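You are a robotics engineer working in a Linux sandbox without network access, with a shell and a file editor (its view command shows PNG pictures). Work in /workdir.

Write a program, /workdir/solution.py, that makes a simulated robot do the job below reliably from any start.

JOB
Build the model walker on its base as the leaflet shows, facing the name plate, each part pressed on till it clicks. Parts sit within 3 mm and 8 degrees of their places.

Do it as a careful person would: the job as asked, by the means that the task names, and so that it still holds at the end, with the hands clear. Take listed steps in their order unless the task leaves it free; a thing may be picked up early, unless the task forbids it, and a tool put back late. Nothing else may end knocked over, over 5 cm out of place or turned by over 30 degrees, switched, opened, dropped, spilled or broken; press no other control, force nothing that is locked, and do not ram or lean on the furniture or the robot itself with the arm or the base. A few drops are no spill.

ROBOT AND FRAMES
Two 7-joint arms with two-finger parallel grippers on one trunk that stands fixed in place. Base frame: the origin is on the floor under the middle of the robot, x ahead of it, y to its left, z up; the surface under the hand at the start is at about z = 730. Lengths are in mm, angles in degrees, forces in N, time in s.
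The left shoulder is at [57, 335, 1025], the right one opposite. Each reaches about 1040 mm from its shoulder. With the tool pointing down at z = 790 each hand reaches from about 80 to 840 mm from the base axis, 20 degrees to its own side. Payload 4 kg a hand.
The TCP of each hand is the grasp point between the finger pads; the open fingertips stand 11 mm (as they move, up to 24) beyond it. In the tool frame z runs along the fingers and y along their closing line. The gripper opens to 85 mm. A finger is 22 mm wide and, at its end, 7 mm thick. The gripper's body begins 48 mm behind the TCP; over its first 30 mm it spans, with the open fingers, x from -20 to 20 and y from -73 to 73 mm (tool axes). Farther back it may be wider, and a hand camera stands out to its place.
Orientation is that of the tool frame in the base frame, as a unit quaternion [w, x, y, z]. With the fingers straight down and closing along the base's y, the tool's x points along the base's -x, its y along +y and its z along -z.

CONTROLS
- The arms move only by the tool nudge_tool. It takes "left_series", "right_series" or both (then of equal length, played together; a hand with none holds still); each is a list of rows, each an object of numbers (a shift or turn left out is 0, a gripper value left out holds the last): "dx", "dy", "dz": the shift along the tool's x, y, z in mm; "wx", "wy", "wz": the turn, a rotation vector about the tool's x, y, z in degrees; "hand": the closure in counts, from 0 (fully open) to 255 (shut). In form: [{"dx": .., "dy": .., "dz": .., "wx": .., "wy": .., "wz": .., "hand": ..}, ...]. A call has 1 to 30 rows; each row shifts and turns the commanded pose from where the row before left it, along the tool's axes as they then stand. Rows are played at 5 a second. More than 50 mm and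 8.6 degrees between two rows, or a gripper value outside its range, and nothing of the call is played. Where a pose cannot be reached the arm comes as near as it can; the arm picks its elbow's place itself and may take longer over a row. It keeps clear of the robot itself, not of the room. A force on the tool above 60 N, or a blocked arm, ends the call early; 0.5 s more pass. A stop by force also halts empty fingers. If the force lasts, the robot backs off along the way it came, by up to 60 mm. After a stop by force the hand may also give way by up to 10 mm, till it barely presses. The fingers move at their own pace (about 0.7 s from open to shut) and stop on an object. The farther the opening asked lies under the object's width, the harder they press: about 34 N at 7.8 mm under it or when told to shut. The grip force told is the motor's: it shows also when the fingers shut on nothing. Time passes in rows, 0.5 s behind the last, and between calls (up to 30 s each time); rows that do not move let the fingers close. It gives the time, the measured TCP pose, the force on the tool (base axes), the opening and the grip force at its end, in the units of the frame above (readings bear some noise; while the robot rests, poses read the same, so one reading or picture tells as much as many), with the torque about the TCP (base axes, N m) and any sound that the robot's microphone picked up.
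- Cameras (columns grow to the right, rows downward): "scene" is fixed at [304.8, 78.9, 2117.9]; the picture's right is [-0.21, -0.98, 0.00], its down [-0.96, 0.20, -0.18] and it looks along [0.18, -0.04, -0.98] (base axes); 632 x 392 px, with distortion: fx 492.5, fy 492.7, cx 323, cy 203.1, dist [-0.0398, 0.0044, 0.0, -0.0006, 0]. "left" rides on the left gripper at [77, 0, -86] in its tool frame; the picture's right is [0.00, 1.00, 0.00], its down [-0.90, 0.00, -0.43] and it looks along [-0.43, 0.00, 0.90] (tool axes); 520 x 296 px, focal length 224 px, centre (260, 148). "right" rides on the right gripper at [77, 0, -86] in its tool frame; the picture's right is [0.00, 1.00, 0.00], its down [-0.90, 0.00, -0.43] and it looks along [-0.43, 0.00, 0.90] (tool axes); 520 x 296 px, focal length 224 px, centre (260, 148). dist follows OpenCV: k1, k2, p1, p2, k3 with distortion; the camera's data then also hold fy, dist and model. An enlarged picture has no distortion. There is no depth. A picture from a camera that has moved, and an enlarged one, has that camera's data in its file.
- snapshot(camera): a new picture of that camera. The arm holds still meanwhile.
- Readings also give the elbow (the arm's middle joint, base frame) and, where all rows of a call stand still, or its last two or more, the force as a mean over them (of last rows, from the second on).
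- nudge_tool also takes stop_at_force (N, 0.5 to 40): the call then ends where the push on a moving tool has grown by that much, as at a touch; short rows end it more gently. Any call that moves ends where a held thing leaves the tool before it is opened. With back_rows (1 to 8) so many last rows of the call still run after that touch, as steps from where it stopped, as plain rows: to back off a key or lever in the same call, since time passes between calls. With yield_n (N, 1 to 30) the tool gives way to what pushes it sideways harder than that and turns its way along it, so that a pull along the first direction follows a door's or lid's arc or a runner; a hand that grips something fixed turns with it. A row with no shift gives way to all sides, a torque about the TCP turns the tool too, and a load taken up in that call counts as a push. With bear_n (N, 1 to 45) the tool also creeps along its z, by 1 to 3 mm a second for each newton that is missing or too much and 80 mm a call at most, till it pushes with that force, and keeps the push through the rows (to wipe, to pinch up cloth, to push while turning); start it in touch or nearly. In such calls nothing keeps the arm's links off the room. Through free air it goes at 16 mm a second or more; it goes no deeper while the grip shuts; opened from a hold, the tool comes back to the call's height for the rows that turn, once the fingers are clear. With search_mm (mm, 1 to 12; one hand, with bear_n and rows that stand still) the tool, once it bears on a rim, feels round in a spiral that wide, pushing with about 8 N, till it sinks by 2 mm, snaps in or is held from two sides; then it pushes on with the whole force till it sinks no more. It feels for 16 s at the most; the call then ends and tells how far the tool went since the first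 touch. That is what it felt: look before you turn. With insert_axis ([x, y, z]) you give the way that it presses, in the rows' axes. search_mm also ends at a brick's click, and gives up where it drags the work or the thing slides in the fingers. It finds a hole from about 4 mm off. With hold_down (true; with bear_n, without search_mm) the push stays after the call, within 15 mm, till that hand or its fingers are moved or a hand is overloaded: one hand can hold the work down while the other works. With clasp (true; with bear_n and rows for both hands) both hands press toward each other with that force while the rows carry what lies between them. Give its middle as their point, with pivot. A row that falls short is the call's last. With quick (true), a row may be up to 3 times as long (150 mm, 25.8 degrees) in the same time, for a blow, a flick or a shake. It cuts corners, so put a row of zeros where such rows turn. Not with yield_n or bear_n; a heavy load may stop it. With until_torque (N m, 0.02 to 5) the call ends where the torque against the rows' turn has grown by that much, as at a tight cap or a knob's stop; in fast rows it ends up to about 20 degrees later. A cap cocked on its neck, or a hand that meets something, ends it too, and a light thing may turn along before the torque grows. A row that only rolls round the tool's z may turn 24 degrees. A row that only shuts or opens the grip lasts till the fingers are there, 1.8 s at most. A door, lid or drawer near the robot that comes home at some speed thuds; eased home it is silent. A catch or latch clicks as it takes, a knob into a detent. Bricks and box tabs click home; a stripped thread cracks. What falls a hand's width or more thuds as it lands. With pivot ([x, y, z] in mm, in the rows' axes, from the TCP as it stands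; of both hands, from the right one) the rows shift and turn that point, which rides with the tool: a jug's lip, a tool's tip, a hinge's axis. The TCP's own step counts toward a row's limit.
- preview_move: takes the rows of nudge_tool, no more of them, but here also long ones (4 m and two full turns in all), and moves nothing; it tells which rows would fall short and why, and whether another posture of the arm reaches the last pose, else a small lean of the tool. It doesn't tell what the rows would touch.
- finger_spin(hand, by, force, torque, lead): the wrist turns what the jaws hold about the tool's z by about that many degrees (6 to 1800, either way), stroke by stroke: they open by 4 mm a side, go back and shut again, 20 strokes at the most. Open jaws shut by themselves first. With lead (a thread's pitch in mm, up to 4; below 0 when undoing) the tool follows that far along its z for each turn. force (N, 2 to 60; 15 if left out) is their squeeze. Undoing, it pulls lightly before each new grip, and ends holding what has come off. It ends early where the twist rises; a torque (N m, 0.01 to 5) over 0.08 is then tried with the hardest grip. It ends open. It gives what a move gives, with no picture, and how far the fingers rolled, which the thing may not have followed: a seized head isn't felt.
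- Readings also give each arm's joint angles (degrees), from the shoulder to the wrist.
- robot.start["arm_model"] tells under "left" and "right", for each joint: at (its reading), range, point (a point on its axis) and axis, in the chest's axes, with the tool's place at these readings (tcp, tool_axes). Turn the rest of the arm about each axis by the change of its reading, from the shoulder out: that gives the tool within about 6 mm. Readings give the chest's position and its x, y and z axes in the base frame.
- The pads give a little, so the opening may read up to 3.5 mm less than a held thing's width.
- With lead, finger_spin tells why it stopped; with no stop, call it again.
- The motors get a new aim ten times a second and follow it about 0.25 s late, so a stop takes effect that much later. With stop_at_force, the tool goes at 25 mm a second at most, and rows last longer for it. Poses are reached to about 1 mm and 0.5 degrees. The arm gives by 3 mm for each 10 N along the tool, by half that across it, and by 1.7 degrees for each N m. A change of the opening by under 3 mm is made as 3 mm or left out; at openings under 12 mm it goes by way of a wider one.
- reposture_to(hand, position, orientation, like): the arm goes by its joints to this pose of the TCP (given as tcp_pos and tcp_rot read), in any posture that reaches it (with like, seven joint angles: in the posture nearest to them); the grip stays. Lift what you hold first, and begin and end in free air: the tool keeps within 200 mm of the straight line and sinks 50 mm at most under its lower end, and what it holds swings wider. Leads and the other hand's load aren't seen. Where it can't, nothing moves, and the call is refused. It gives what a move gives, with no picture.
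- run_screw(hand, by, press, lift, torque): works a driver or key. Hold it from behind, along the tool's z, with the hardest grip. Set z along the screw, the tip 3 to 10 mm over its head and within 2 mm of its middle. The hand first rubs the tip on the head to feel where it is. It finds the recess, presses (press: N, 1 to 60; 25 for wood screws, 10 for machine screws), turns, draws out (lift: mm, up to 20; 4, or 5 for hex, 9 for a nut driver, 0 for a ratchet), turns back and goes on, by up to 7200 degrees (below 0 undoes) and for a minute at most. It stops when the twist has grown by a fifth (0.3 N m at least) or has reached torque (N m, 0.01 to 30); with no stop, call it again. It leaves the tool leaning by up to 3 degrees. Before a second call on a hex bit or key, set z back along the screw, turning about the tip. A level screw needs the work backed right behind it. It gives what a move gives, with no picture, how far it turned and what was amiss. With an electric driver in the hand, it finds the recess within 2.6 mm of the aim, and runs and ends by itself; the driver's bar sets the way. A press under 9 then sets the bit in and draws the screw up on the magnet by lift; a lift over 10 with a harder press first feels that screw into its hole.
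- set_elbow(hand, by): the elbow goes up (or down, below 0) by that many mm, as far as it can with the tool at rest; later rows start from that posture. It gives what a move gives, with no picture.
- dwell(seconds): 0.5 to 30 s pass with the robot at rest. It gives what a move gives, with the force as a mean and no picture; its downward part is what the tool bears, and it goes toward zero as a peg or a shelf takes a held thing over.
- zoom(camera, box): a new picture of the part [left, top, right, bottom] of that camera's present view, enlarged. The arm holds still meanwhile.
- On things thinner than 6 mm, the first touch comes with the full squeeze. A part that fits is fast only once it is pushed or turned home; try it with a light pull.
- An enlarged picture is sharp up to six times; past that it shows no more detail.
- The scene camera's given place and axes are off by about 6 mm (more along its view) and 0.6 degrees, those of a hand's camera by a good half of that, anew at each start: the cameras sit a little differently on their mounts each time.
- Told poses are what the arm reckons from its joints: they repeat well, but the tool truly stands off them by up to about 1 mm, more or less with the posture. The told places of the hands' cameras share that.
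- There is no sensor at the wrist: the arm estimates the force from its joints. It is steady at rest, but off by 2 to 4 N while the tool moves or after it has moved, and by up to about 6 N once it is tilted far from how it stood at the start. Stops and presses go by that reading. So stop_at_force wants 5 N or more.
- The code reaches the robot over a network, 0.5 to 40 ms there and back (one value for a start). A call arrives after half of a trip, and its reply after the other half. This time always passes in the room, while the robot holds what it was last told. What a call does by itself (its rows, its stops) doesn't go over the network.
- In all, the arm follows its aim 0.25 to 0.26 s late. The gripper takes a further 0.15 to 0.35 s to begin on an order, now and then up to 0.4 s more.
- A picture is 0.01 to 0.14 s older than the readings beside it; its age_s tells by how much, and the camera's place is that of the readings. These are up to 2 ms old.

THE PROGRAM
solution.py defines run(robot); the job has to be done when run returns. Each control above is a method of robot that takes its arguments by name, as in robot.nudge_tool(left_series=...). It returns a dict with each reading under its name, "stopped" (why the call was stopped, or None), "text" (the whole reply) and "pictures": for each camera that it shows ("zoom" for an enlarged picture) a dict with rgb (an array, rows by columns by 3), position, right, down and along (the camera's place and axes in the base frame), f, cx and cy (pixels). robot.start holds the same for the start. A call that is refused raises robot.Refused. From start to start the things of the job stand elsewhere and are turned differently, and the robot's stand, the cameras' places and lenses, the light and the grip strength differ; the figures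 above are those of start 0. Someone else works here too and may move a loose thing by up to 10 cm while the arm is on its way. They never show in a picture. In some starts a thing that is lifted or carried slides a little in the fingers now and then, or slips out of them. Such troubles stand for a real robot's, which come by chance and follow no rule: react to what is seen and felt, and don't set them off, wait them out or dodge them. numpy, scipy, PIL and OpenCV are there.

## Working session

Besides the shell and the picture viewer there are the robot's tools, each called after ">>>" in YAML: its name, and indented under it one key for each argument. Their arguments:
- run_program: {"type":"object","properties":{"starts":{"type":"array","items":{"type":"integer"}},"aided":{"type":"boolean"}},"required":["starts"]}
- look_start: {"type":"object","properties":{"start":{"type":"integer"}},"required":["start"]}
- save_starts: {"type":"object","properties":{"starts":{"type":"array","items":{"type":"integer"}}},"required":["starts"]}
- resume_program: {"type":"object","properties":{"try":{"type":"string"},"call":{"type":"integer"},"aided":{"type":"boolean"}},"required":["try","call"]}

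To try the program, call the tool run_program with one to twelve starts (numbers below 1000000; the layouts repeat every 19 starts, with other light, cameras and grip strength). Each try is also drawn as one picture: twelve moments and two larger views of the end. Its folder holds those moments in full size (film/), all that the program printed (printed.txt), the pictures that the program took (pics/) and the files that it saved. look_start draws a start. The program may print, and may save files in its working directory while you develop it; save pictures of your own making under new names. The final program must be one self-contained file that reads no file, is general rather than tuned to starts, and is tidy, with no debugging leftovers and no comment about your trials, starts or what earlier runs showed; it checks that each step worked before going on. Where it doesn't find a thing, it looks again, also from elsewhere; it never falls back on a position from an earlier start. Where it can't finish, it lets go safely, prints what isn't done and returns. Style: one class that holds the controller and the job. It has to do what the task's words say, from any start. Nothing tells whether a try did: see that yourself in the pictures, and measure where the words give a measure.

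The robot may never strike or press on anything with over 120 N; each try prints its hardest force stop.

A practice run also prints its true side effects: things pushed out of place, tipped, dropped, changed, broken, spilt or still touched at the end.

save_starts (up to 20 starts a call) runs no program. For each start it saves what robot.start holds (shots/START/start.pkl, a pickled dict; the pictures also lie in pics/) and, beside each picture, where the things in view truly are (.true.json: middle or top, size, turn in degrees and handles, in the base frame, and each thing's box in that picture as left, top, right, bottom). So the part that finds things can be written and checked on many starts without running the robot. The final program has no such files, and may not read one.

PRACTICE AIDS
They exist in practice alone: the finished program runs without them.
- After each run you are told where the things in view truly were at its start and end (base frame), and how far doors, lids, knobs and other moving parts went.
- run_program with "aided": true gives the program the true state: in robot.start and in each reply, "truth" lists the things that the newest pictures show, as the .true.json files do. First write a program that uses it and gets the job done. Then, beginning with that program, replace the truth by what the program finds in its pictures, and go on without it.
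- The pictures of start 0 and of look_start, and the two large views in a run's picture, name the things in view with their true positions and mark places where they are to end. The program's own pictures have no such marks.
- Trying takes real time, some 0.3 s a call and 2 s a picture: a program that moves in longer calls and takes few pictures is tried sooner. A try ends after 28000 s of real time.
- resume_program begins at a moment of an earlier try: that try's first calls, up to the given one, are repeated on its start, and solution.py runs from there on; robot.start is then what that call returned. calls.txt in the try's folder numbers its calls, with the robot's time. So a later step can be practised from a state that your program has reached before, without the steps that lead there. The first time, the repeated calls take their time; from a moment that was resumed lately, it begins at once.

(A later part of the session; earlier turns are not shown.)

```bash
cd /workdir/dev; sed -n 261,520p src/d_job.py
```

```text
        return views

    def mark_room(self, views):
        """Map what stands round the kit, for each set of margins."""
        points = np.vstack([apply(pose, shape.corners) for shape, pose in self.others(None)])
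        leaflet = leaflet_foot(views, self.others(None))
        self.say(f"leaflet {leaflet}")  #DEV
        self.rooms = [surroundings(points, leaflet, margins.free) for margins in MARGINS]
        self.bounds = points.min(0)[:2], points.max(0)[:2]

    def find_anywhere(self, views, name, low, high):
        """The best fit of a thing that may lie any way up between two corners, on the table or on the base."""
        shape, found = self.shapes[name], []
        masked = [without(view, self.others(name)) for view in views]
        for spot, area in blobs(masked, low, high, (0, 1, 0, 0) if name == "walker" else (1, 0, 1, 1)):
            places = [(TABLE, ON_TABLE)]
            if name != "walker" and norm(spot - self.poses["walker"][:2, 3]) < 85:
                places += [(TABLE + 7, ANYHOW), (TABLE + 14, ANYHOW)]
            for floor, spread in places:
                found += [(score, guess, spread)
                          for score, guess in search(masked, shape, shape.rests, spot, 12 + np.sqrt(area) / 3, floor)]
        results = [Record(score=0.0)]
        for _, guess, spread in sorted(found, key=lambda item: -item[0])[:16]:
            spot = apply(guess, shape.centre)
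            view = min(views, key=lambda view: abs(project(view, spot) / view.size - 0.5).max())
            results.append(self.judge(view, name, guess, spread))
        return max(results, key=lambda result: result.score)

    def relocate(self, name, spot, least=0.7):
        """Find a thing that is no longer where it was: from the hand over that spot, else from the scene camera."""
        self.say(f"looking for the {name}")
        best, spot = Record(score=0.0), np.r_[spot[:2], TABLE]
        for goal in self.viewpoints(spot, 170):
            if best.score < SURE and self.travel(goal):
                self.robot.dwell(seconds=1)
                result = self.find_anywhere([self.look(spot[None], 130)], name, spot[:2] - 170, spot[:2] + 170)
                best = max(best, result, key=lambda result: result.score)
                self.say(f"  from the hand: {result.score:.2f}")  #DEV
        if best.score < LIKELY:
            hand = self.hand
            self.use(None)
            self.use(hand)
            low, high = self.bounds[0] - 130, self.bounds[1] + 130
            result = self.find_anywhere(self.overview(low, high), name, low, high)
            best = max(best, result, key=lambda result: result.score)
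            self.say(f"  from the scene: {result.score:.2f}")  #DEV
        if best.score < least:
            raise RuntimeError(f"the {name} is nowhere to be seen")
        self.poses[name] = best.pose
        self.say(f"  the {name} is at {apply(best.pose, self.shapes[name].centre).round()} up {best.pose[2, :3].round(2)}")  #DEV

    def viewpoints(self, target, distance, lean=None):
        """Tool poses that aim the working hand at a point from its shoulder's side, rolled to four sides."""
        toward = SHOULDER[:2] * (1, SIDE[self.hand]) - target[:2]
        lean = np.clip((norm(toward) - 480) / 9, 0, 32) if lean is None else lean
        heading = np.degrees(np.arctan2(toward[1], toward[0]))
        return [frame(target) @ turn("z", heading) @ turn("y", lean - 180) @ shift(z=-distance) @ turn("z", roll)
                for roll in (180, 90, 0, -90)]

    def calibrate(self):
        """Measure the base from several sides, and with it how the working hand's camera sits and sees colours."""
        camera, base, views = self.cameras[self.hand], self.shapes["walker"], []
        self.set_gap(85)
        self.assume(READY)
        for goal in self.viewpoints(apply(self.poses["walker"], (0, 0, 14)), 105):
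            if not self.travel(goal):
                continue
            if not views:
                camera.gains = white_balance(self.look().picture["rgb"])
            view = self.look(apply(self.poses["walker"], base.corners), 12 if views else 30)
            result = self.find_near(view, "walker", 12 if views else 36)
            if result.score < 0.9:
                raise RuntimeError("the base is not where it was seen")
            self.poses["walker"] = result.pose
            views.append(view)
        if len(views) < 3:
            raise RuntimeError("the base cannot be seen from enough sides")
        pose, agree = fit(views, base, self.poses["walker"], STANDING, reaches=(9, 5, 3, 1.5, 1),
                          mount=(4, 4, 4, 0.5, 0.5, 0.5))
        camera.correction = inv(camera_pose(views[0].picture)) @ views[0].pose
        self.poses["walker"] = pose
        soil = sample(views[0].rgb, project(views[0], apply(pose, level_grid((-36, -36), (25, 25), 14, 3))))
        soil = np.median(soil, (0, 1))
        camera.gains[1] *= 1 + np.clip((hue_of(soil) - SOIL_HUE) * (soil[0] - soil[2]) / soil[1], -0.05, 0.05)
        self.say(f"{self.hand} camera is off by {untwist(camera.correction).round(1)}, edges agree {agree:.2f}")  #DEV
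        if agree < 0.35:
            camera.correction = np.eye(4)
            raise RuntimeError("the views of the base do not agree")

    # ------------------------------------------------------------ planning

    def ground(self, without):
        """Height maps of all but one thing: a close one for the fingers and a wide one for the rest of the hand."""
        points = {name: apply(pose, self.shapes[name].shell) for name, pose in self.poses.items() if name != without}
        walker = points.pop("walker", np.zeros((0, 3)))
        loose, margins = np.vstack([walker[:0], *points.values()]), MARGINS[self.boldness]
        close = np.max([self.rooms[self.boldness], stamp(walker, 2), stamp(loose, margins.fingers)], 0)
        return Record(close=close, wide=cv2.dilate(close, np.ones((2 * margins.hand + 1,) * 2)), spare=margins.hand - 1)

    def free_spots(self, piece, ground):
        """Up to two places among the parts where one can be set down."""
        free = np.zeros(MAP_SIZE, np.uint8)
        (x0, y0), (x1, y1) = [(corner - MAP_CORNER).astype(int) for corner in self.bounds]
        free[x0:x1, y0:y1] = 1
        xs, ys = np.indices(MAP_SIZE) + MAP_CORNER[:, None, None]
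        free[(xs - self.rim[0, 3]) * self.rim[0, 0] + (ys - self.rim[1, 3]) * self.rim[1, 0] < 10] = 0
        inside = cv2.distanceTransform(free, cv2.DIST_L2, 5)
        clear = cv2.distanceTransform((ground.close < TABLE + 1).astype(np.uint8), cv2.DIST_L2, 5)
        worth = np.minimum(clear, 90) - 0.1 * abs(xs - 540) - 0.04 * abs(ys)
        worth[(inside < piece.radius) | (clear < piece.radius + 5)] = -np.inf
        spots = []
        while len(spots) < 2 and np.isfinite(worth.max()):
            spots.append(np.unravel_index(worth.argmax(), worth.shape) + MAP_CORNER)
            worth[np.hypot(xs - spots[-1][0], ys - spots[-1][1]) < 130] = -np.inf
        return spots

    @staticmethod
    def useful_grips(families, stances, slack):
        """Of each direction of reach, the best grips that leave the fingers room in two of the stances."""
        grips = []
        for family in families:
            gap = min(family.width + slack, 85)
            fingers = finger_points(family.width, gap)
            costs = []
            for pose, heights in stances:
                tools = pose @ family.tools
                if tools[0, 2, 2] < -0.3:
                    room = clearance(heights, tools, fingers)
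                    costs.append(np.where(room > 1.5, family.costs + (np.maximum(4 - room, 0) / 4) ** 2, np.inf))
            pairs = [a + b for i, a in enumerate(costs) for b in costs[i:]]
            for i in {pair.argmin() for pair in pairs if np.isfinite(pair.min())}:
                grips += [Record(tool=family.tools[i] @ turn("z", roll), cost=family.costs[i], width=family.width,
                                 gap=gap, fingers=fingers, standoff=family.depths[i] + 18, firm=family.firm)
                          for roll in (0, 180)]
        return grips

    @staticmethod
    def place_costs(pose, grips, ground, seated):
        """For each hand and grip, how awkward it is to hold the part at this pose."""
        tools = pose @ np.array([grip.tool for grip in grips])
        lean = np.degrees(np.arccos(np.clip(-tools[:, 2, 2], -1, 1)))
        gaze = np.degrees(np.arccos(np.clip(-tools[:, 2, :3] @ LINE_OF_SIGHT, -1, 1)))
        cost = (lean / 30) ** 2 + (gaze / 42) ** 4 if seated else (lean / 60) ** 2 + (gaze / 75) ** 4
        cost += np.array([grip.cost for grip in grips]) * (2 if seated else 0.5)
        costs = np.array([cost + reach_cost(hand, tools, 40 if seated else 25) for hand in HANDS])
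        costs[:, (lean > 72) | np.array([seated and not grip.firm for grip in grips])] = np.inf
        live = np.nonzero(np.isfinite(costs).any(0))[0]
        for i, room in zip(live, clearance(ground.wide, tools[live], HAND_POINTS)):
            if room < ground.spare or clearance(ground.close, tools[i], grips[i].fingers) < 1.4:
                costs[:, i] = np.inf
        return costs

    def waiting_pose(self, name, target, seated):
        """Where a carried part stops to be looked at, before it goes down to the target."""
        return shift(z=10) @ (target @ self.parts[name].hover if seated else shift(z=8) @ target)

    def rehearse(self, name, move, joints, start, ground, crowded):
        """Whether an arm that starts so can fetch the part, bring it to the move's target and draw back."""
        chain, grip = self.chains[move.hand], move.grip
        grasp, release = move.source @ grip.tool, move.target @ grip.tool
        approach, retreat = [pose @ shift(z=-grip.standoff) for pose in (grasp, release)]
        waiting = self.waiting_pose(name, move.target, move.seated) @ grip.tool
        passes = np.array(line(grasp, approach, 6) + line(release, retreat, 6))
        if clearance(ground.close, passes, grip.fingers).min() < 1:
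            return False
        laden = bulk_of(grip.fingers, self.parts[name], grip.tool)
        for _, joints in self.ways(chain, joints, start, approach, crowded, bulk_of(grip.fingers)):
            joints = follow(chain, joints, [grasp])
            if joints is not None:
                for _, joints in self.ways(chain, joints, grasp, waiting, ground, laden):
                    if follow(chain, joints, [shift(z=-6) @ release, release, retreat]) is not None:
                        return True
        return False

    def look_closer(self, name):
        """Measure a part and its neighbours from the nearer hand, so that narrower margins will do."""
        spot = apply(self.poses[name], self.parts[name].centre)
        self.use("left" if spot[1] > 0 else "right")
        self.assume(READY)
        if not any(self.travel(goal) for goal in self.viewpoints(spot, 170)):
            return
        for other, pose in list(self.poses.items()):
            if other != "walker" and norm(apply(pose, self.parts[other].centre) - spot) < 130:
                result = self.find_near(self.look(apply(pose, self.parts[other].corners), 24), other, 24)
                self.say(f"  closer {other} {result.score:.2f} {np.round(apart(pose, result.pose, self.parts[other].centre), 1)}")  #DEV
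                if result.score > LIKELY:
                    self.lay(other, result.pose)
                elif other == name:
                    self.relocate(name, spot)

    def plan(self, name):
        """The next move for a part, with as wide margins as allow one."""
        for self.boldness in range(len(MARGINS)):
            for widely in (False, True):
                moves = self.cheapest_moves(name, widely)
                if moves:
                    moves[0].chain = moves  #DEV
                    return moves[0]
            if self.boldness == 0:
                self.look_closer(name)
        raise RuntimeError(f"there is no way to bring the {name} to its seat")

    def cheapest_moves(self, name, widely):
        """The cheapest chain of moves that takes a part to its seat, or None. Between moves it rests on the table.

        A wide search also tries the part's handles and all its ways to lie square.
        """
        piece, ground, crowded = self.parts[name], self.ground(name), self.ground(None)
        now, seat = self.poses[name], self.poses["walker"] @ piece.seat
        nearest = [max(piece.rests, key=lambda rest: rest[2, :3] @ up) for up in (now[2, :3], (0, 0, 1))]
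        rests = [rest for rest in piece.rests if any(rest is other for other in nearest)
                 or widely and abs(rest[2, :3]).max() > 0.94]
        flat = np.full(MAP_SIZE, TABLE, np.float32)
        stances = [(now, ground.close), (seat, ground.close), *[(shift(500, 0, TABLE) @ rest, flat) for rest in rests]]
        families = grips_of(piece, [*piece.pinches, *piece.handles * widely])
        grips = self.useful_grips(families, stances, MARGINS[self.boldness].slack)
        for grip in grips:
            grip.cost += sum(1.5 for other, tool in self.bad_grips if other == name and apart(tool, grip.tool)[1] < 8)
        places = [now, *[shift(*spot, TABLE) @ turn("z", yaw) @ rest for spot in self.free_spots(piece, ground)
                         for rest in rests for yaw in range(0, 360, 60 if widely else 30)], seat]
        costs = np.array([self.place_costs(pose, grips, ground, pose is seat) for pose in places], np.float32)
        turns = np.array([[apart(a, b)[1] for b in places] for a in places], np.float32)
        fares = 3 + turns / 300 + np.diag(np.full(len(places), np.inf))
        totals = costs[:, None] + costs[None] + fares[..., None, None].astype(np.float32)
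        totals[0] += 0.6 * np.array([hand != self.hand for hand in HANDS])[:, None]
        tried = {}
        for _ in range(60):
            edges = totals.min((2, 3))
            remaining = np.r_[np.full(len(places) - 1, np.inf), 0]
            for _ in range(4):
                remaining[1:-1] = (edges + remaining).min(1)[1:-1]
            if not np.isfinite((edges[0] + remaining).min()):
                break
            at, moves = 0, []
            while at < len(places) - 1:
                to = (edges[at] + remaining).argmin()
                arm_number, grip_number = np.unravel_index(totals[at, to].argmin(), totals.shape[2:])
                key = at, to, arm_number, grip_number
                move = Record(hand=HANDS[arm_number], grip=grips[grip_number], source=places[at], target=places[to],
                              seated=places[to] is seat, afresh=False)
                if key not in tried:
                    move.afresh = at > 0 or not self.rehearse(name, move, self.joints(move.hand),
                                                              self.aims[move.hand], ground, crowded)
                    tried[key] = move
                    if move.afresh and not self.rehearse(name, move, READY, posture(self.chains[move.hand], READY)[0],
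                                                         ground, crowded):
                        totals[key] = np.inf
                        totals[at, :, arm_number, grip_number] += 0.5
                        totals[:, to, arm_number, grip_number] += 0.5
                        break
                moves.append(tried[key])
                at = to
            else:
                return moves
        return None
```

```bash
cd /workdir/dev; cat src/e_exec.py; cat rec.py
```

```text
    # ------------------------------------------------------------ handling

    def settle(self, goal, point, **options):
        """Go straight to a pose, then take out what the arm's friction has left of the way at a point of the tool."""
        self.slide(goal, **options)
        for _ in range(2):
            miss = apply(goal, point) - apply(self.tool(), point)
            if norm(miss) > 0.8:
                self.play([shift(*np.clip(0.8 * miss, -2, 2)) @ self.aims[self.hand]])

    def has_room(self, name, goal, width):
        """Whether the working hand has room round a part at this tool pose."""
        ground = self.ground(name)
        return (clearance(ground.close, goal, finger_points(width, min(width + 6, 85))) > -0.5
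                and clearance(ground.wide, goal, HAND_POINTS) > 0)

    def check_place(self, target):
        """Make sure that the held part, as it now sits in the fingers, can be brought to the target."""
        held = self.held
        distance, angle = apart(held.planned, held.tool)
        if (distance > 2.5 or angle > 4) and not self.has_room(held.name, target @ held.tool, held.width):
            raise RuntimeError(f"the {held.name} has shifted too far in the fingers")
        if not self.reachable(line(self.aims[self.hand], shift(z=-4) @ target @ held.tool)):
            raise RuntimeError(f"the arm does not reach the place for the {held.name}")

    def fetch(self, name, move):
        """Take a part; tell whether it still lay as the move supposes."""
        piece, grip = self.parts[name], move.grip
        self.use(move.hand)
        if move.afresh:
            self.assume(READY)
        self.go(move.source @ grip.tool @ shift(z=-grip.standoff - 10))
        self.set_gap(grip.gap)
        for glance in range(5):
            before, radius = self.poses[name], 9 if glance else 24
            result = self.find_near(self.look(apply(before, piece.corners), radius), name, radius)
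            self.say(f"  sight {result.score:.2f} moved {np.round(apart(before, result.pose, piece.centre), 1)}")  #DEV
            if result.score < LIKELY:
                self.lose(name, apply(before, piece.centre))
                return False
            self.lay(name, result.pose)
            pose = self.poses[name]
            distance, angle = apart(move.source, pose, piece.centre)
            if distance > 20 or angle > 15 or not self.has_room(name, pose @ grip.tool, grip.width):
                return False
            if glance and max(apart(before, pose, piece.centre)) < 1.8:
                break
            self.slide(pose @ grip.tool @ shift(z=6 - grip.standoff))
        else:
            return False
        if not self.reachable(line(self.aims[self.hand], pose @ grip.tool)):
            return False
        self.settle(pose @ grip.tool, (0, 0, fingertip(grip.width)), stride=6, stop_at_force=9)
        off = untwist(inv(pose @ grip.tool) @ self.tool())
        self.set_gap(0)
        self.say(f"  gap {self.gap()} of {grip.width}, force {self.reading[self.hand + '_gripper_force']} off {off.round(1)}")  #DEV
        if abs(self.gap() - grip.width) > 4:
            self.set_gap(grip.gap)
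            raise RuntimeError(f"the fingers did not close on the {name}")
        self.held = Record(name=name, width=grip.width, standoff=grip.standoff, planned=grip.tool,
                           tool=grip.tool @ twist(off * (1, 0, 1, 0, 1, 0)))
        return True

    def held_pose(self):
        return self.tool() @ inv(self.held.tool)

    def carry(self, target, seated):
        if not self.travel(self.waiting_pose(self.held.name, target, seated) @ self.held.tool):
            raise RuntimeError(f"there is no way to carry the {self.held.name}")

    def let_go(self):
        held, self.held = self.held, None
        self.set_gap(held.width + min(MARGINS[self.boldness].slack, 12))
        self.slide(self.aims[self.hand] @ shift(z=-held.standoff), 15)

    def see_held(self):
        """Measure how the part sits between the fingers. It counts as having slid only where that fits far better."""
        held, piece = self.held, self.parts[self.held.name]
        view = self.look(apply(self.held_pose(), piece.corners), 14)
        guess, pinch = view.tool @ inv(held.tool), view.tool @ shift(z=fingertip(held.width) - 8)
        held.sight = unit(apply(guess, piece.centre) - view.pose[:3, 3])
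        across = unit(np.cross(view.tool[:3, 1], held.sight))
        axes = frame(axes=np.c_[across, np.cross(held.sight, across), held.sight])

        def slid(x, z, angle):
            return pinch @ shift(x, 0, z) @ turn("y", angle) @ inv(pinch) @ guess

        def merit(result):
            distance, angle = apart(result.pose, guess, piece.centre)
            return result.score - min(0.04 + 0.016 * angle + 0.015 * distance, 0.25) * (result is not fast)

        fast = self.judge(view, held.name, guess, HELD_FAST, axes)
        results = [fast] + [self.judge(view, held.name, slid(0, 0, angle), PIVOTED, axes) for angle in range(-8, 9, 4)]
        if max(result.score for result in results) < SURE:
            poses = [slid(x, z, angle) for x in (-7, 0, 7) for z in (-7, 0, 7) for angle in range(-42, 43, 6)]
            poses.sort(key=lambda pose: -overlap(view, piece, pose, self.others(held.name)))
            results += [self.judge(view, held.name, pose, IN_FINGERS, view.tool) for pose in poses[:5]]
        best = max(results, key=merit)
        aside, _, deeper = (best.pose @ inv(guess) @ pinch - pinch)[:3, 3] @ axes[:3, :3]
        if aside > 2.6:  # it has slid toward the fingertips, and so away from the camera too
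            best.pose = shift(*held.sight * (1.25 * (aside - 1) - deeper)) @ best.pose
        self.say(f"  held {fast.score:.2f} {max(r.score for r in results[1:]):.2f} {'fast' if best is fast else 'LOOSE'} changed {untwist(inv(held.tool) @ inv(best.pose) @ view.tool).round(1)}")  #DEV
        if best.score < 0.8:
            raise RuntimeError(f"the {held.name} cannot be made out between the fingers")
        held.tool = inv(best.pose) @ view.tool

    def assembly(self, names):
        return joined([self.parts[name] for name in names])

    def set_built(self, names):
        self.built = [name for name in self.parts if name in names]
        self.shapes["walker"] = self.assembly(self.built)

    def see_mounted(self, view, names, walker, spread):
        """The walker's pose as some of its parts show it, with the play in their joints, and how well they agree."""
        others = [(self.parts[name], walker @ self.parts[name].seat) for name in self.built if name not in names]
        return max((fit([view], self.assembly(names), walker, spread, np.eye(4), others + self.others("walker"), reaches)
                    for reaches in ((4, 2, 1), (7, 4, 2, 1))), key=lambda result: result[1])

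    def see_footing(self):
        """Measure the walker's place by its base and legs, which have the least play."""
        walker, names = self.poses["walker"], self.built[:3]
        view = self.look(apply(walker, self.assembly(names).corners), 8)
        pose, agree = self.see_mounted(view, names, walker, STANDING)
        self.say(f"  footing {agree:.2f} changed {untwist(inv(self.poses['walker']) @ pose).round(1)}")  #DEV
        if agree > 0.4 and max(apart(pose, walker)) < 5:
            self.poses["walker"] = upright(pose)

    def vantages(self, names):
        """Clear tool poses round the held part's waiting place, by how much the camera sees of the named parts."""
        camera, held, walker = self.cameras[self.hand], self.held, self.poses["walker"]
        piece, shape = self.parts[held.name], self.assembly(names)

        def shown(tool):
            view = Record(**lens_of(camera.first), pose=tool @ camera.mount, hiding=[(finger_shape(self.gap()), tool)])
            others = [(self.shapes["walker"], walker), (piece, tool @ inv(held.tool))]
            return visible_edges(view, shape, walker, others).worth.sum() / norm((view.pose - walker)[:3, 3])

        waiting = self.waiting_pose(held.name, walker @ piece.seat, True) @ held.tool
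        tools = np.array([shift(x, y, 12) @ waiting for x in (-45, 0, 45) for y in (-45, 0, 45)])
        tools[:, 2, 3] += np.maximum(14 - clearance(self.ground(held.name).wide, tools, self.bulk()), 0)
        return sorted(tools, key=shown, reverse=True)

    def see_seat(self):
        """Carry the held part to where its seat is in plain view, and measure that; None if the walker was moved."""
        piece, walker = self.parts[self.held.name], upright(self.poses["walker"])
        if not any(self.travel(tool) for tool in self.vantages(piece.parents)):
            self.carry(walker @ piece.seat, True)
        view = self.look(apply(walker, self.assembly(piece.parents + piece.beside).corners), 12)
        whole = self.judge(view, "walker", walker, STANDING)
        self.say(f"  walker {whole.score:.2f} changed {untwist(inv(walker) @ whole.pose).round(1)}")  #DEV
        if whole.score < SURE:
            moved = self.find_near(view, "walker", 20)
            whole = moved if moved.score > max(whole.score + 0.15, SURE) else whole
        bearers = {name: self.see_mounted(view, [name], whole.pose, IN_JOINT) for name in piece.parents if name != "base"}
        if whole.score < LIKELY and not any(agree > PLAIN for _, agree in bearers.values()):
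            self.relocate("walker", walker[:3, 3])
            return None
        if max(apart(whole.pose, walker)) > 7:
            self.poses["walker"] = whole.pose
            return None
        if not bearers:
            self.poses["walker"] = whole.pose
        seat, tip, play = whole.pose @ piece.seat, (0, 0, piece.peg_height), np.zeros(3)
        for name, (pose, agree) in bearers.items():
            corners = apply(self.parts[name].seat, self.parts[name].corners)
            sunk = apply(whole.pose, corners)[:, 2].min() - apply(pose, corners)[:, 2].min()
            sight = apply(seat, tip) - view.pose[:3, 3]
            seen = apply(pose @ piece.seat, tip) + sight * sunk / min(sight[2], -0.6 * norm(sight))
            play += (seen - apply(seat, tip)) * (agree > PLAIN) / len(bearers)
            self.say(f"  play {agree:.2f} {(seen - apply(seat, tip)).round(1)} turned {untwist(inv(whole.pose) @ pose)[3:].round(1)}")  #DEV
        return shift(*play) @ seat

    def unseen_parts(self):
        """The built parts that are not seen on their seats, nor bear one that is: from here, else from other sides."""
        walker, shape, unseen = self.poses["walker"], self.shapes["walker"], self.built[1:]
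        for goal in [None, *self.viewpoints(apply(walker, shape.centre), 150)]:
            if unseen and (goal is None or self.travel(goal)):
                view, borne = self.look(apply(walker, shape.corners), 8), set()
                for name in unseen[::-1]:
                    if name in borne or self.see_mounted(view, [name], walker, IN_JOINT)[1] > PLAIN:
                        borne |= {name, *self.parts[name].parents}
                unseen = [name for name in unseen if name not in borne]
                self.say(f"  review unseen {unseen}")  #DEV
        return unseen

    def review(self):
        """Check that all built parts are still on. If one is found lying elsewhere, it is to be pressed on again."""
        unseen, self.unchecked = self.unseen_parts(), False
        if unseen and unseen == self.built[1:]:
            self.relocate("walker", self.poses["walker"][:3, 3])
            unseen = self.unseen_parts()
        walker, before = self.poses["walker"], self.built
        self.set_built(set(before) - set(unseen))
        for name in unseen:
            if (self.attempt(self.relocate, name, walker[:3, 3], SURE)
                    and apart(self.poses[name], walker @ self.parts[name].seat, self.parts[name].centre)[0] > 10):
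                self.say(f"the {name} has come off")
                return
            self.poses.pop(name, None)
        self.set_built(before)

    def set_down(self, target):
        """Stand the held part on the table at the target."""
        held, piece = self.held, self.parts[self.held.name]
        self.carry(target, False)
        self.see_held()
        self.check_place(target)
        self.slide(shift(z=4) @ target @ held.tool, 8, stop_at_force=9)
        foot = apply(inv(target @ held.tool), (*apply(target, piece.centre)[:2], TABLE))
        self.settle(shift(z=-0.3) @ target @ held.tool, foot, stride=2)
        self.poses[held.name] = target
        self.let_go()

    def lower(self, depth):
        """Sink till the hand or what it holds touches something."""
        start = self.aims[self.hand]
        self.nudge(self.rows(line(start, shift(z=-depth) @ start, max(3, depth / 29))), stop_at_force=5)
        self.aims[self.hand] = self.tool()

    def put_aside(self):
        """Set the held part down on a free spot, whichever way up the grip allows."""
        held, piece = self.held, self.parts[self.held.name]
        ground, now = self.ground(held.name), self.held_pose()
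        grip = Record(tool=held.tool, cost=0, fingers=finger_points(held.width, min(held.width + 12, 85)))
        spots = self.free_spots(piece, ground)
        places = [shift(*spot, TABLE) @ turn("z", yaw) @ rest for spot in spots
                  for rest in piece.rests if abs(rest[2, :3]).max() > 0.94 for yaw in range(0, 360, 45)]
        costs = [self.place_costs(shift(z=1.5) @ place, [grip], ground, False)[HANDS.index(self.hand), 0]
                 + apart(place, now)[1] / 90 - place[2, 2] for place in places]
        for i in np.argsort(costs)[:12]:
            if np.isfinite(costs[i]) and self.travel(shift(z=20) @ places[i] @ held.tool):
                break
        else:
            if spots:
                self.travel(shift(*(spots[0] - apply(now, piece.centre)[:2])) @ self.tool())
        self.lower(apply(self.held_pose(), piece.corners)[:, 2].min() - TABLE + 5)
        self.poses[held.name] = self.held_pose()
        self.let_go()

    # ------------------------------------------------------------ pressing

    def push(self, piece, height):
        """Press down from this height over the seat, ease off, and tell what stopped the part.

        A shoulder is pressed slantwise, toward the hip, or the torso would be levered off.
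        """
        clicks, resting, start = self.clicks, self.lift_force(), self.tool()[:3, 3]
        inward = -unit(self.poses["walker"][:2, :2] @ piece.seat[:2, 3]) * piece.overhung
        heights, drift, force, outcome = [np.inf, np.inf, np.inf, height], np.zeros(2), 0.0, None
        trace = ""  #DEV
        while outcome is None:
            step, astray = 1 if force > piece.most - 3 else 2, drift - inward * max(drift @ inward, 0)
            aside = np.clip(0.6 * (np.clip(astray, -0.9, 0.9) - astray), -0.6, 0.6) + 0.38 * step * inward * (force > 3)
            self.play([shift(*aside, -step) @ self.aims[self.hand]])
            drift, force = self.tool()[:2, 3] - start[:2], self.lift_force() - resting
            heights.append(height + self.tool()[2, 3] - start[2])
            trace += f" {heights[-1]:.1f}/{force:.0f}" + f"/{drift @ inward:.1f}" * piece.overhung  #DEV
            at_limit = force > piece.most or heights[-1] < -5 or drift @ inward < -3.2 or len(heights) > 32
            if self.clicks > clicks:
                outcome = "click" if heights[-1] < 2.5 or at_limit else None
            elif heights[-1] > piece.peg_height - 3.5 and heights[-4] - heights[-1] < 0.8:
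                outcome = "tip"
            elif at_limit:
                outcome = "jam"
        self.say(f"  push{trace} {outcome}")  #DEV
        self.slide(shift(z=0.5) @ self.tool(), 6)
        return outcome, heights[-1]

    def press(self, seat):
        """Push the held part onto its peg. Where it lands on the tip, it is lifted and tried on the next likeliest spot.

        The height of the tip also tells how far the picture has misjudged the joint along its line of sight.
        """
        held, piece = self.held, self.parts[self.held.name]
        spots = level_grid((-7, -7), (29, 29), 0, 0.5).reshape(-1, 3)[:, :2]
        catches, untried = norm(spots[:, None] - spots, axis=2) < 1.2, np.ones(len(spots))
        rising, error, tips = held.sight / min(held.sight[2], -0.6), np.zeros(3), []
        for _ in range(9):
            if tips:
                self.steer(shift(z=3) @ self.tool())
            belief = untried * np.exp(-norm(spots - error[:2], axis=1) ** 2 / 4)
            aside = spots[(catches @ belief).argmax()]
            for height in error[2] + piece.peg_height + np.array([3.2, 2.2, 1.2]):
                self.steer(shift(*aside, height) @ seat @ held.tool)
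            tried = (self.held_pose() - seat)[:3, 3]
            outcome, height = self.push(piece, tried[2] - error[2])
            self.say(f"  aside {aside} air {tried.round(1)} landed {(self.held_pose() - seat)[:3, 3].round(1)}")  #DEV
            if outcome == "click":
                height = max(height + error[2], 0 if piece.overhung else -4)
                held.tool = inv(shift(*-rising * height) @ self.held_pose()) @ self.tool()
            if outcome != "tip":
                break
            untried[norm(spots - tried[:2], axis=1) < 1.2] *= 0.15
            tips.append(height + error[2] - piece.peg_height)
            error = rising * np.clip(max(tips), -4, 6) * (abs(max(tips)) > 1.3)
        return outcome

    def straighten(self, goal):
        """Bring the hand, while it holds a part of the walker, exactly over a pose."""
        pinch = (0, 0, fingertip(self.held.width) - 8)
        for _ in range(4):
            self.say(f"  square {(self.tool() - goal)[:3, 3].round(1)} {apart(goal, self.tool())[1]:.1f} force {self.reading[self.hand + '_wrist_force']}")  #DEV
            if norm((apply(goal, pinch) - apply(self.tool(), pinch))[:2]) < 0.5 and apart(goal, self.tool())[1] < 1:
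                break
            self.steer(goal)

    def square_up(self):
        """With the part clicked home and still held, take out the lean and twist that the joints' play allows.

        The torso is centred by way of the head, which is twisted to and fro by less and less.
        """
        held, piece = self.held, self.parts[self.held.name]
        self.see_footing()
        goal = shift(z=0.3 if piece.overhung else -0.5) @ self.poses["walker"] @ piece.seat @ held.tool
        self.straighten(goal)
        if held.name == "head":
            head = self.aims[self.hand] @ inv(held.tool)
            stops = [head @ turn("z", angle) @ held.tool for angle in (0, 6.5, -5.5, 4.7, -4, 3.3, 0)]
            self.play([pose for a, b in zip(stops, stops[1:]) for pose in line(a, b, swerve=5) + [b, b]])
            self.straighten(goal)

    def tamp(self, name):
        """Push with the shut fingertips on top of a part that stands on its peg; tell whether it clicked home."""
        piece = self.parts[name]
        crown, ground = apply(self.poses["walker"] @ piece.seat, piece.crown), self.ground(None)
        self.set_gap(0)
        for lean in (0, 12, 24):
            for goal in self.viewpoints(crown, fingertip(0), lean):
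                if clearance(ground.wide, goal, HAND_POINTS) > 3 and self.travel(shift(z=18) @ goal):
                    outcome, _ = self.push(piece, 18)
                    self.slide(shift(z=25) @ self.aims[self.hand])
                    return outcome == "click"
        return False

    def mount(self, name):
        """Press the held part onto the walker."""
        held, piece = self.held, self.parts[name]
        for _ in range(5):
            seat = self.see_seat()
            if seat is None:
                continue
            self.see_held()
            self.carry(seat, True)
            self.check_place(seat)
            self.slide(seat @ piece.hover @ held.tool, 10, stop_at_force=9)
            self.see_held()
            self.slide(seat @ piece.hover @ held.tool, 5)
            self.slide(shift(z=piece.peg_height + 4.5) @ seat @ held.tool, 5)
            outcome = self.press(seat)
            if outcome == "click":
                self.square_up()
                self.let_go()
                return
            if outcome == "jam":
                before = held.tool
                self.see_held()
                off = untwist(inv(seat) @ self.held_pose())
                self.say(f"  no click, off {off.round(1)}")  #DEV
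                if norm(off[:2]) < 2 and off[2] < piece.peg_height - 3 and max(apart(before, held.tool)) > 2.5:
                    self.poses[name] = self.held_pose()
                    self.let_go()
                    if not self.tamp(name):
                        raise RuntimeError(f"the {name} stands on its peg but does not click")
                    return
            self.slide(shift(z=piece.peg_height + 7) @ self.aims[self.hand], 4)
            self.slide(self.waiting_pose(name, seat, True) @ held.tool, 8)
        raise RuntimeError(f"the {name} does not go onto its peg")

    # ------------------------------------------------------------ the whole job

    def prepare(self):
        """Clear the scene camera's view, find the kit and calibrate the hands' cameras on the base."""
        for hand in HANDS:
            self.hand = hand
            self.use(None)
        scene = self.cameras["scene"]
        scene.correction = np.eye(4)
        views = self.survey()
        seen = self.poses["walker"][:2, 3]
        first = apply(self.poses.get("bent leg", np.eye(4)), self.parts["bent leg"].centre)
        for hand in sorted(HANDS, key=lambda hand: SIDE[hand] * first[1]):
            self.use(hand)
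            self.calibrate()
        error = shift(*(self.poses["walker"][:2, 3] - seen))
        self.say(f"scene error {error[:2, 3].round(1)} found {list(self.poses)}")  #DEV
        scene.correction = inv(camera_pose(scene.first)) @ error @ camera_pose(scene.first)
        self.rim = error @ self.rim
        for view in views:
            view.pose, view.rim = error @ view.pose, self.rim
        self.poses = {name: pose if name == "walker" else error @ pose for name, pose in self.poses.items()}
        self.mark_room(views)

    def advance(self, name):
        """Make one move that brings a part nearer to its seat, or onto it."""
        if name not in self.poses:
            self.relocate(name, self.last_seen.get(name, self.poses["walker"][:3, 3]))
        move = self.plan(name)
        self.say(f"{name}{'!' * self.boldness}: " + ", ".join(f"{m.hand} {np.degrees(np.arccos(-(m.source @ m.grip.tool)[2, 2] * .9999)):.0f}>{np.degrees(np.arccos(-(m.target @ m.grip.tool)[2, 2] * .9999)):.0f} w{m.grip.width}" for m in move.chain))  #DEV
        self.bad_grips.append((name, move.grip.tool))
        if not self.fetch(name, move):
            if apart(self.poses.get(name, np.eye(4)), move.source)[0] > 3:
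                self.bad_grips.pop()
            return
        if move.seated:
            self.mount(name)
            self.poses.pop(name)
            self.set_built(self.built + [name])
            self.unchecked = True
            self.say(f"the {name} has clicked home")
        else:
            self.set_down(move.target)
        self.bad_grips.pop()

    def free_hand(self):
        """After a mishap: put down what the hand holds, or draw it back from what it may touch."""
        if self.held:
            self.put_aside()
        elif self.hand and self.tool()[2, 3] < TABLE + 200:
            self.aims[self.hand] = self.tool()
            self.slide(self.tool() @ shift(z=-30), 15)

    def attempt(self, step, *arguments):
        """Run a step and tell whether it went through; if not, free the hand for the next try."""
        try:
            step(*arguments)
            return True
        except Exception as mishap:
            self.say(f"trouble: {mishap}")
            if not isinstance(mishap, RuntimeError): import traceback; self.say("trouble" + traceback.format_exc()[-500:])  #DEV
        for _ in range(2):
            try:
                self.free_hand()
                break
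            except Exception as mishap:
                self.say(f"trouble: {mishap}")
        return False

    def missing(self):
        return [name for name in self.parts if name not in self.built]

    def build(self):
        if any(self.attempt(self.prepare) for _ in range(4)):
            tries = []
            while self.missing() and tries.count(self.missing()[0]) < 14:
                tries.append(self.missing()[0])
                self.attempt(self.advance, tries[-1])
                if self.unchecked:
                    self.attempt(self.review)
                    self.devcheck(self.built[-1])  #DEV
        self.attempt(self.use, None)
        self.say(f"not done: {', '.join(self.missing())}" if self.missing() else "the walker is built")


def run(robot):
    WalkerBuilder(robot).build()


import pickle as _pickle, traceback as _tb, time as _time
class _Rec:
    def __init__(s,r): s.r=r; s.start=r.start; s.Refused=r.Refused; s.f=open('log.pkl','wb'); _pickle.dump(r.start,s.f)
    def __getattr__(s,n):
        def call(**k):
            try: o=getattr(s.r,n)(**k)
            except s.Refused as e:
                _pickle.dump((n,k,str(e)),s.f); s.f.flush(); raise
            _pickle.dump((n,k,o),s.f); s.f.flush(); return o
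        return call
def _say(self,text):
    t=f"{self.reading['time_s']:6.1f} s  {text}"
    open('say.txt','a').write(t+'\n')
    if str(text).startswith(('trouble','not done','the walker is','heard','looking')): print(t[:110])
WalkerBuilder.say=_say
_run=run
def run(robot):
    try: _run(_Rec(robot))
    except Exception: print(_tb.format_exc()[-900:])
_TN=dict(zip(['model base','bent model leg','straight model leg','model hip block','model torso','claw arm','lamp arm','model head'],['base','bent leg','straight leg','hip','torso','claw arm','lamp arm','head']))
def _errors(things):
    K=kit(); T={_TN[t['name']]:t for t in things if t['name'] in _TN}; o=''
    if 'base' not in T: return 'no base'
    B=shift(*T['base']['centre'][:2],730)@turn('z',T['base']['yaw'])
    for n in list(K)[1:]:
        if n in T:
            V=np.vstack([b.corners for b in K[n].bodies]); e=apply(inv(B),T[n]['centre'])-apply(K[n].seat,(V.min(0)+V.max(0))/2)
            o+=f" {n[:4]} {e[0]:.1f},{e[1]:.1f},{e[2]:.1f}/{(T[n]['yaw']-T['base']['yaw']+180)%360-180:.0f}/{T[n]['tilt']:.0f}"
    return o
_run2=run
def run(robot):
    _run2(robot)
    if 'truth' in robot.start:
        t=robot.snapshot(camera='scene')['truth']; e=_errors(t if isinstance(t,list) else t['things']); print(e); open('say.txt','a').write('ERR'+e+'\n')
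def _devcheck(self,name):
    if name != 'head': return
    W=self.poses['walker']; view=self.look(apply(W,self.shapes['walker'].corners),8)
    B,ag=self.see_mounted(view,self.built[:3],W,STANDING); J=self.judge(view,'walker',W,STANDING); s=f"  check {J.score:.2f} base {ag:.2f}"
    for n in self.built[3:]:
        P=self.parts[n]; q,ag=self.see_mounted(view,[n],J.pose,IN_JOINT); e=apply(inv(B@P.seat),apply(q@P.seat,P.centre))-P.centre
        s+=f" {n[:4]} {e[0]:.1f},{e[1]:.1f}/{untwist(inv(B)@q)[5]:.1f}:{ag:.2f}"
    self.say(s)
WalkerBuilder.devcheck=_devcheck
```

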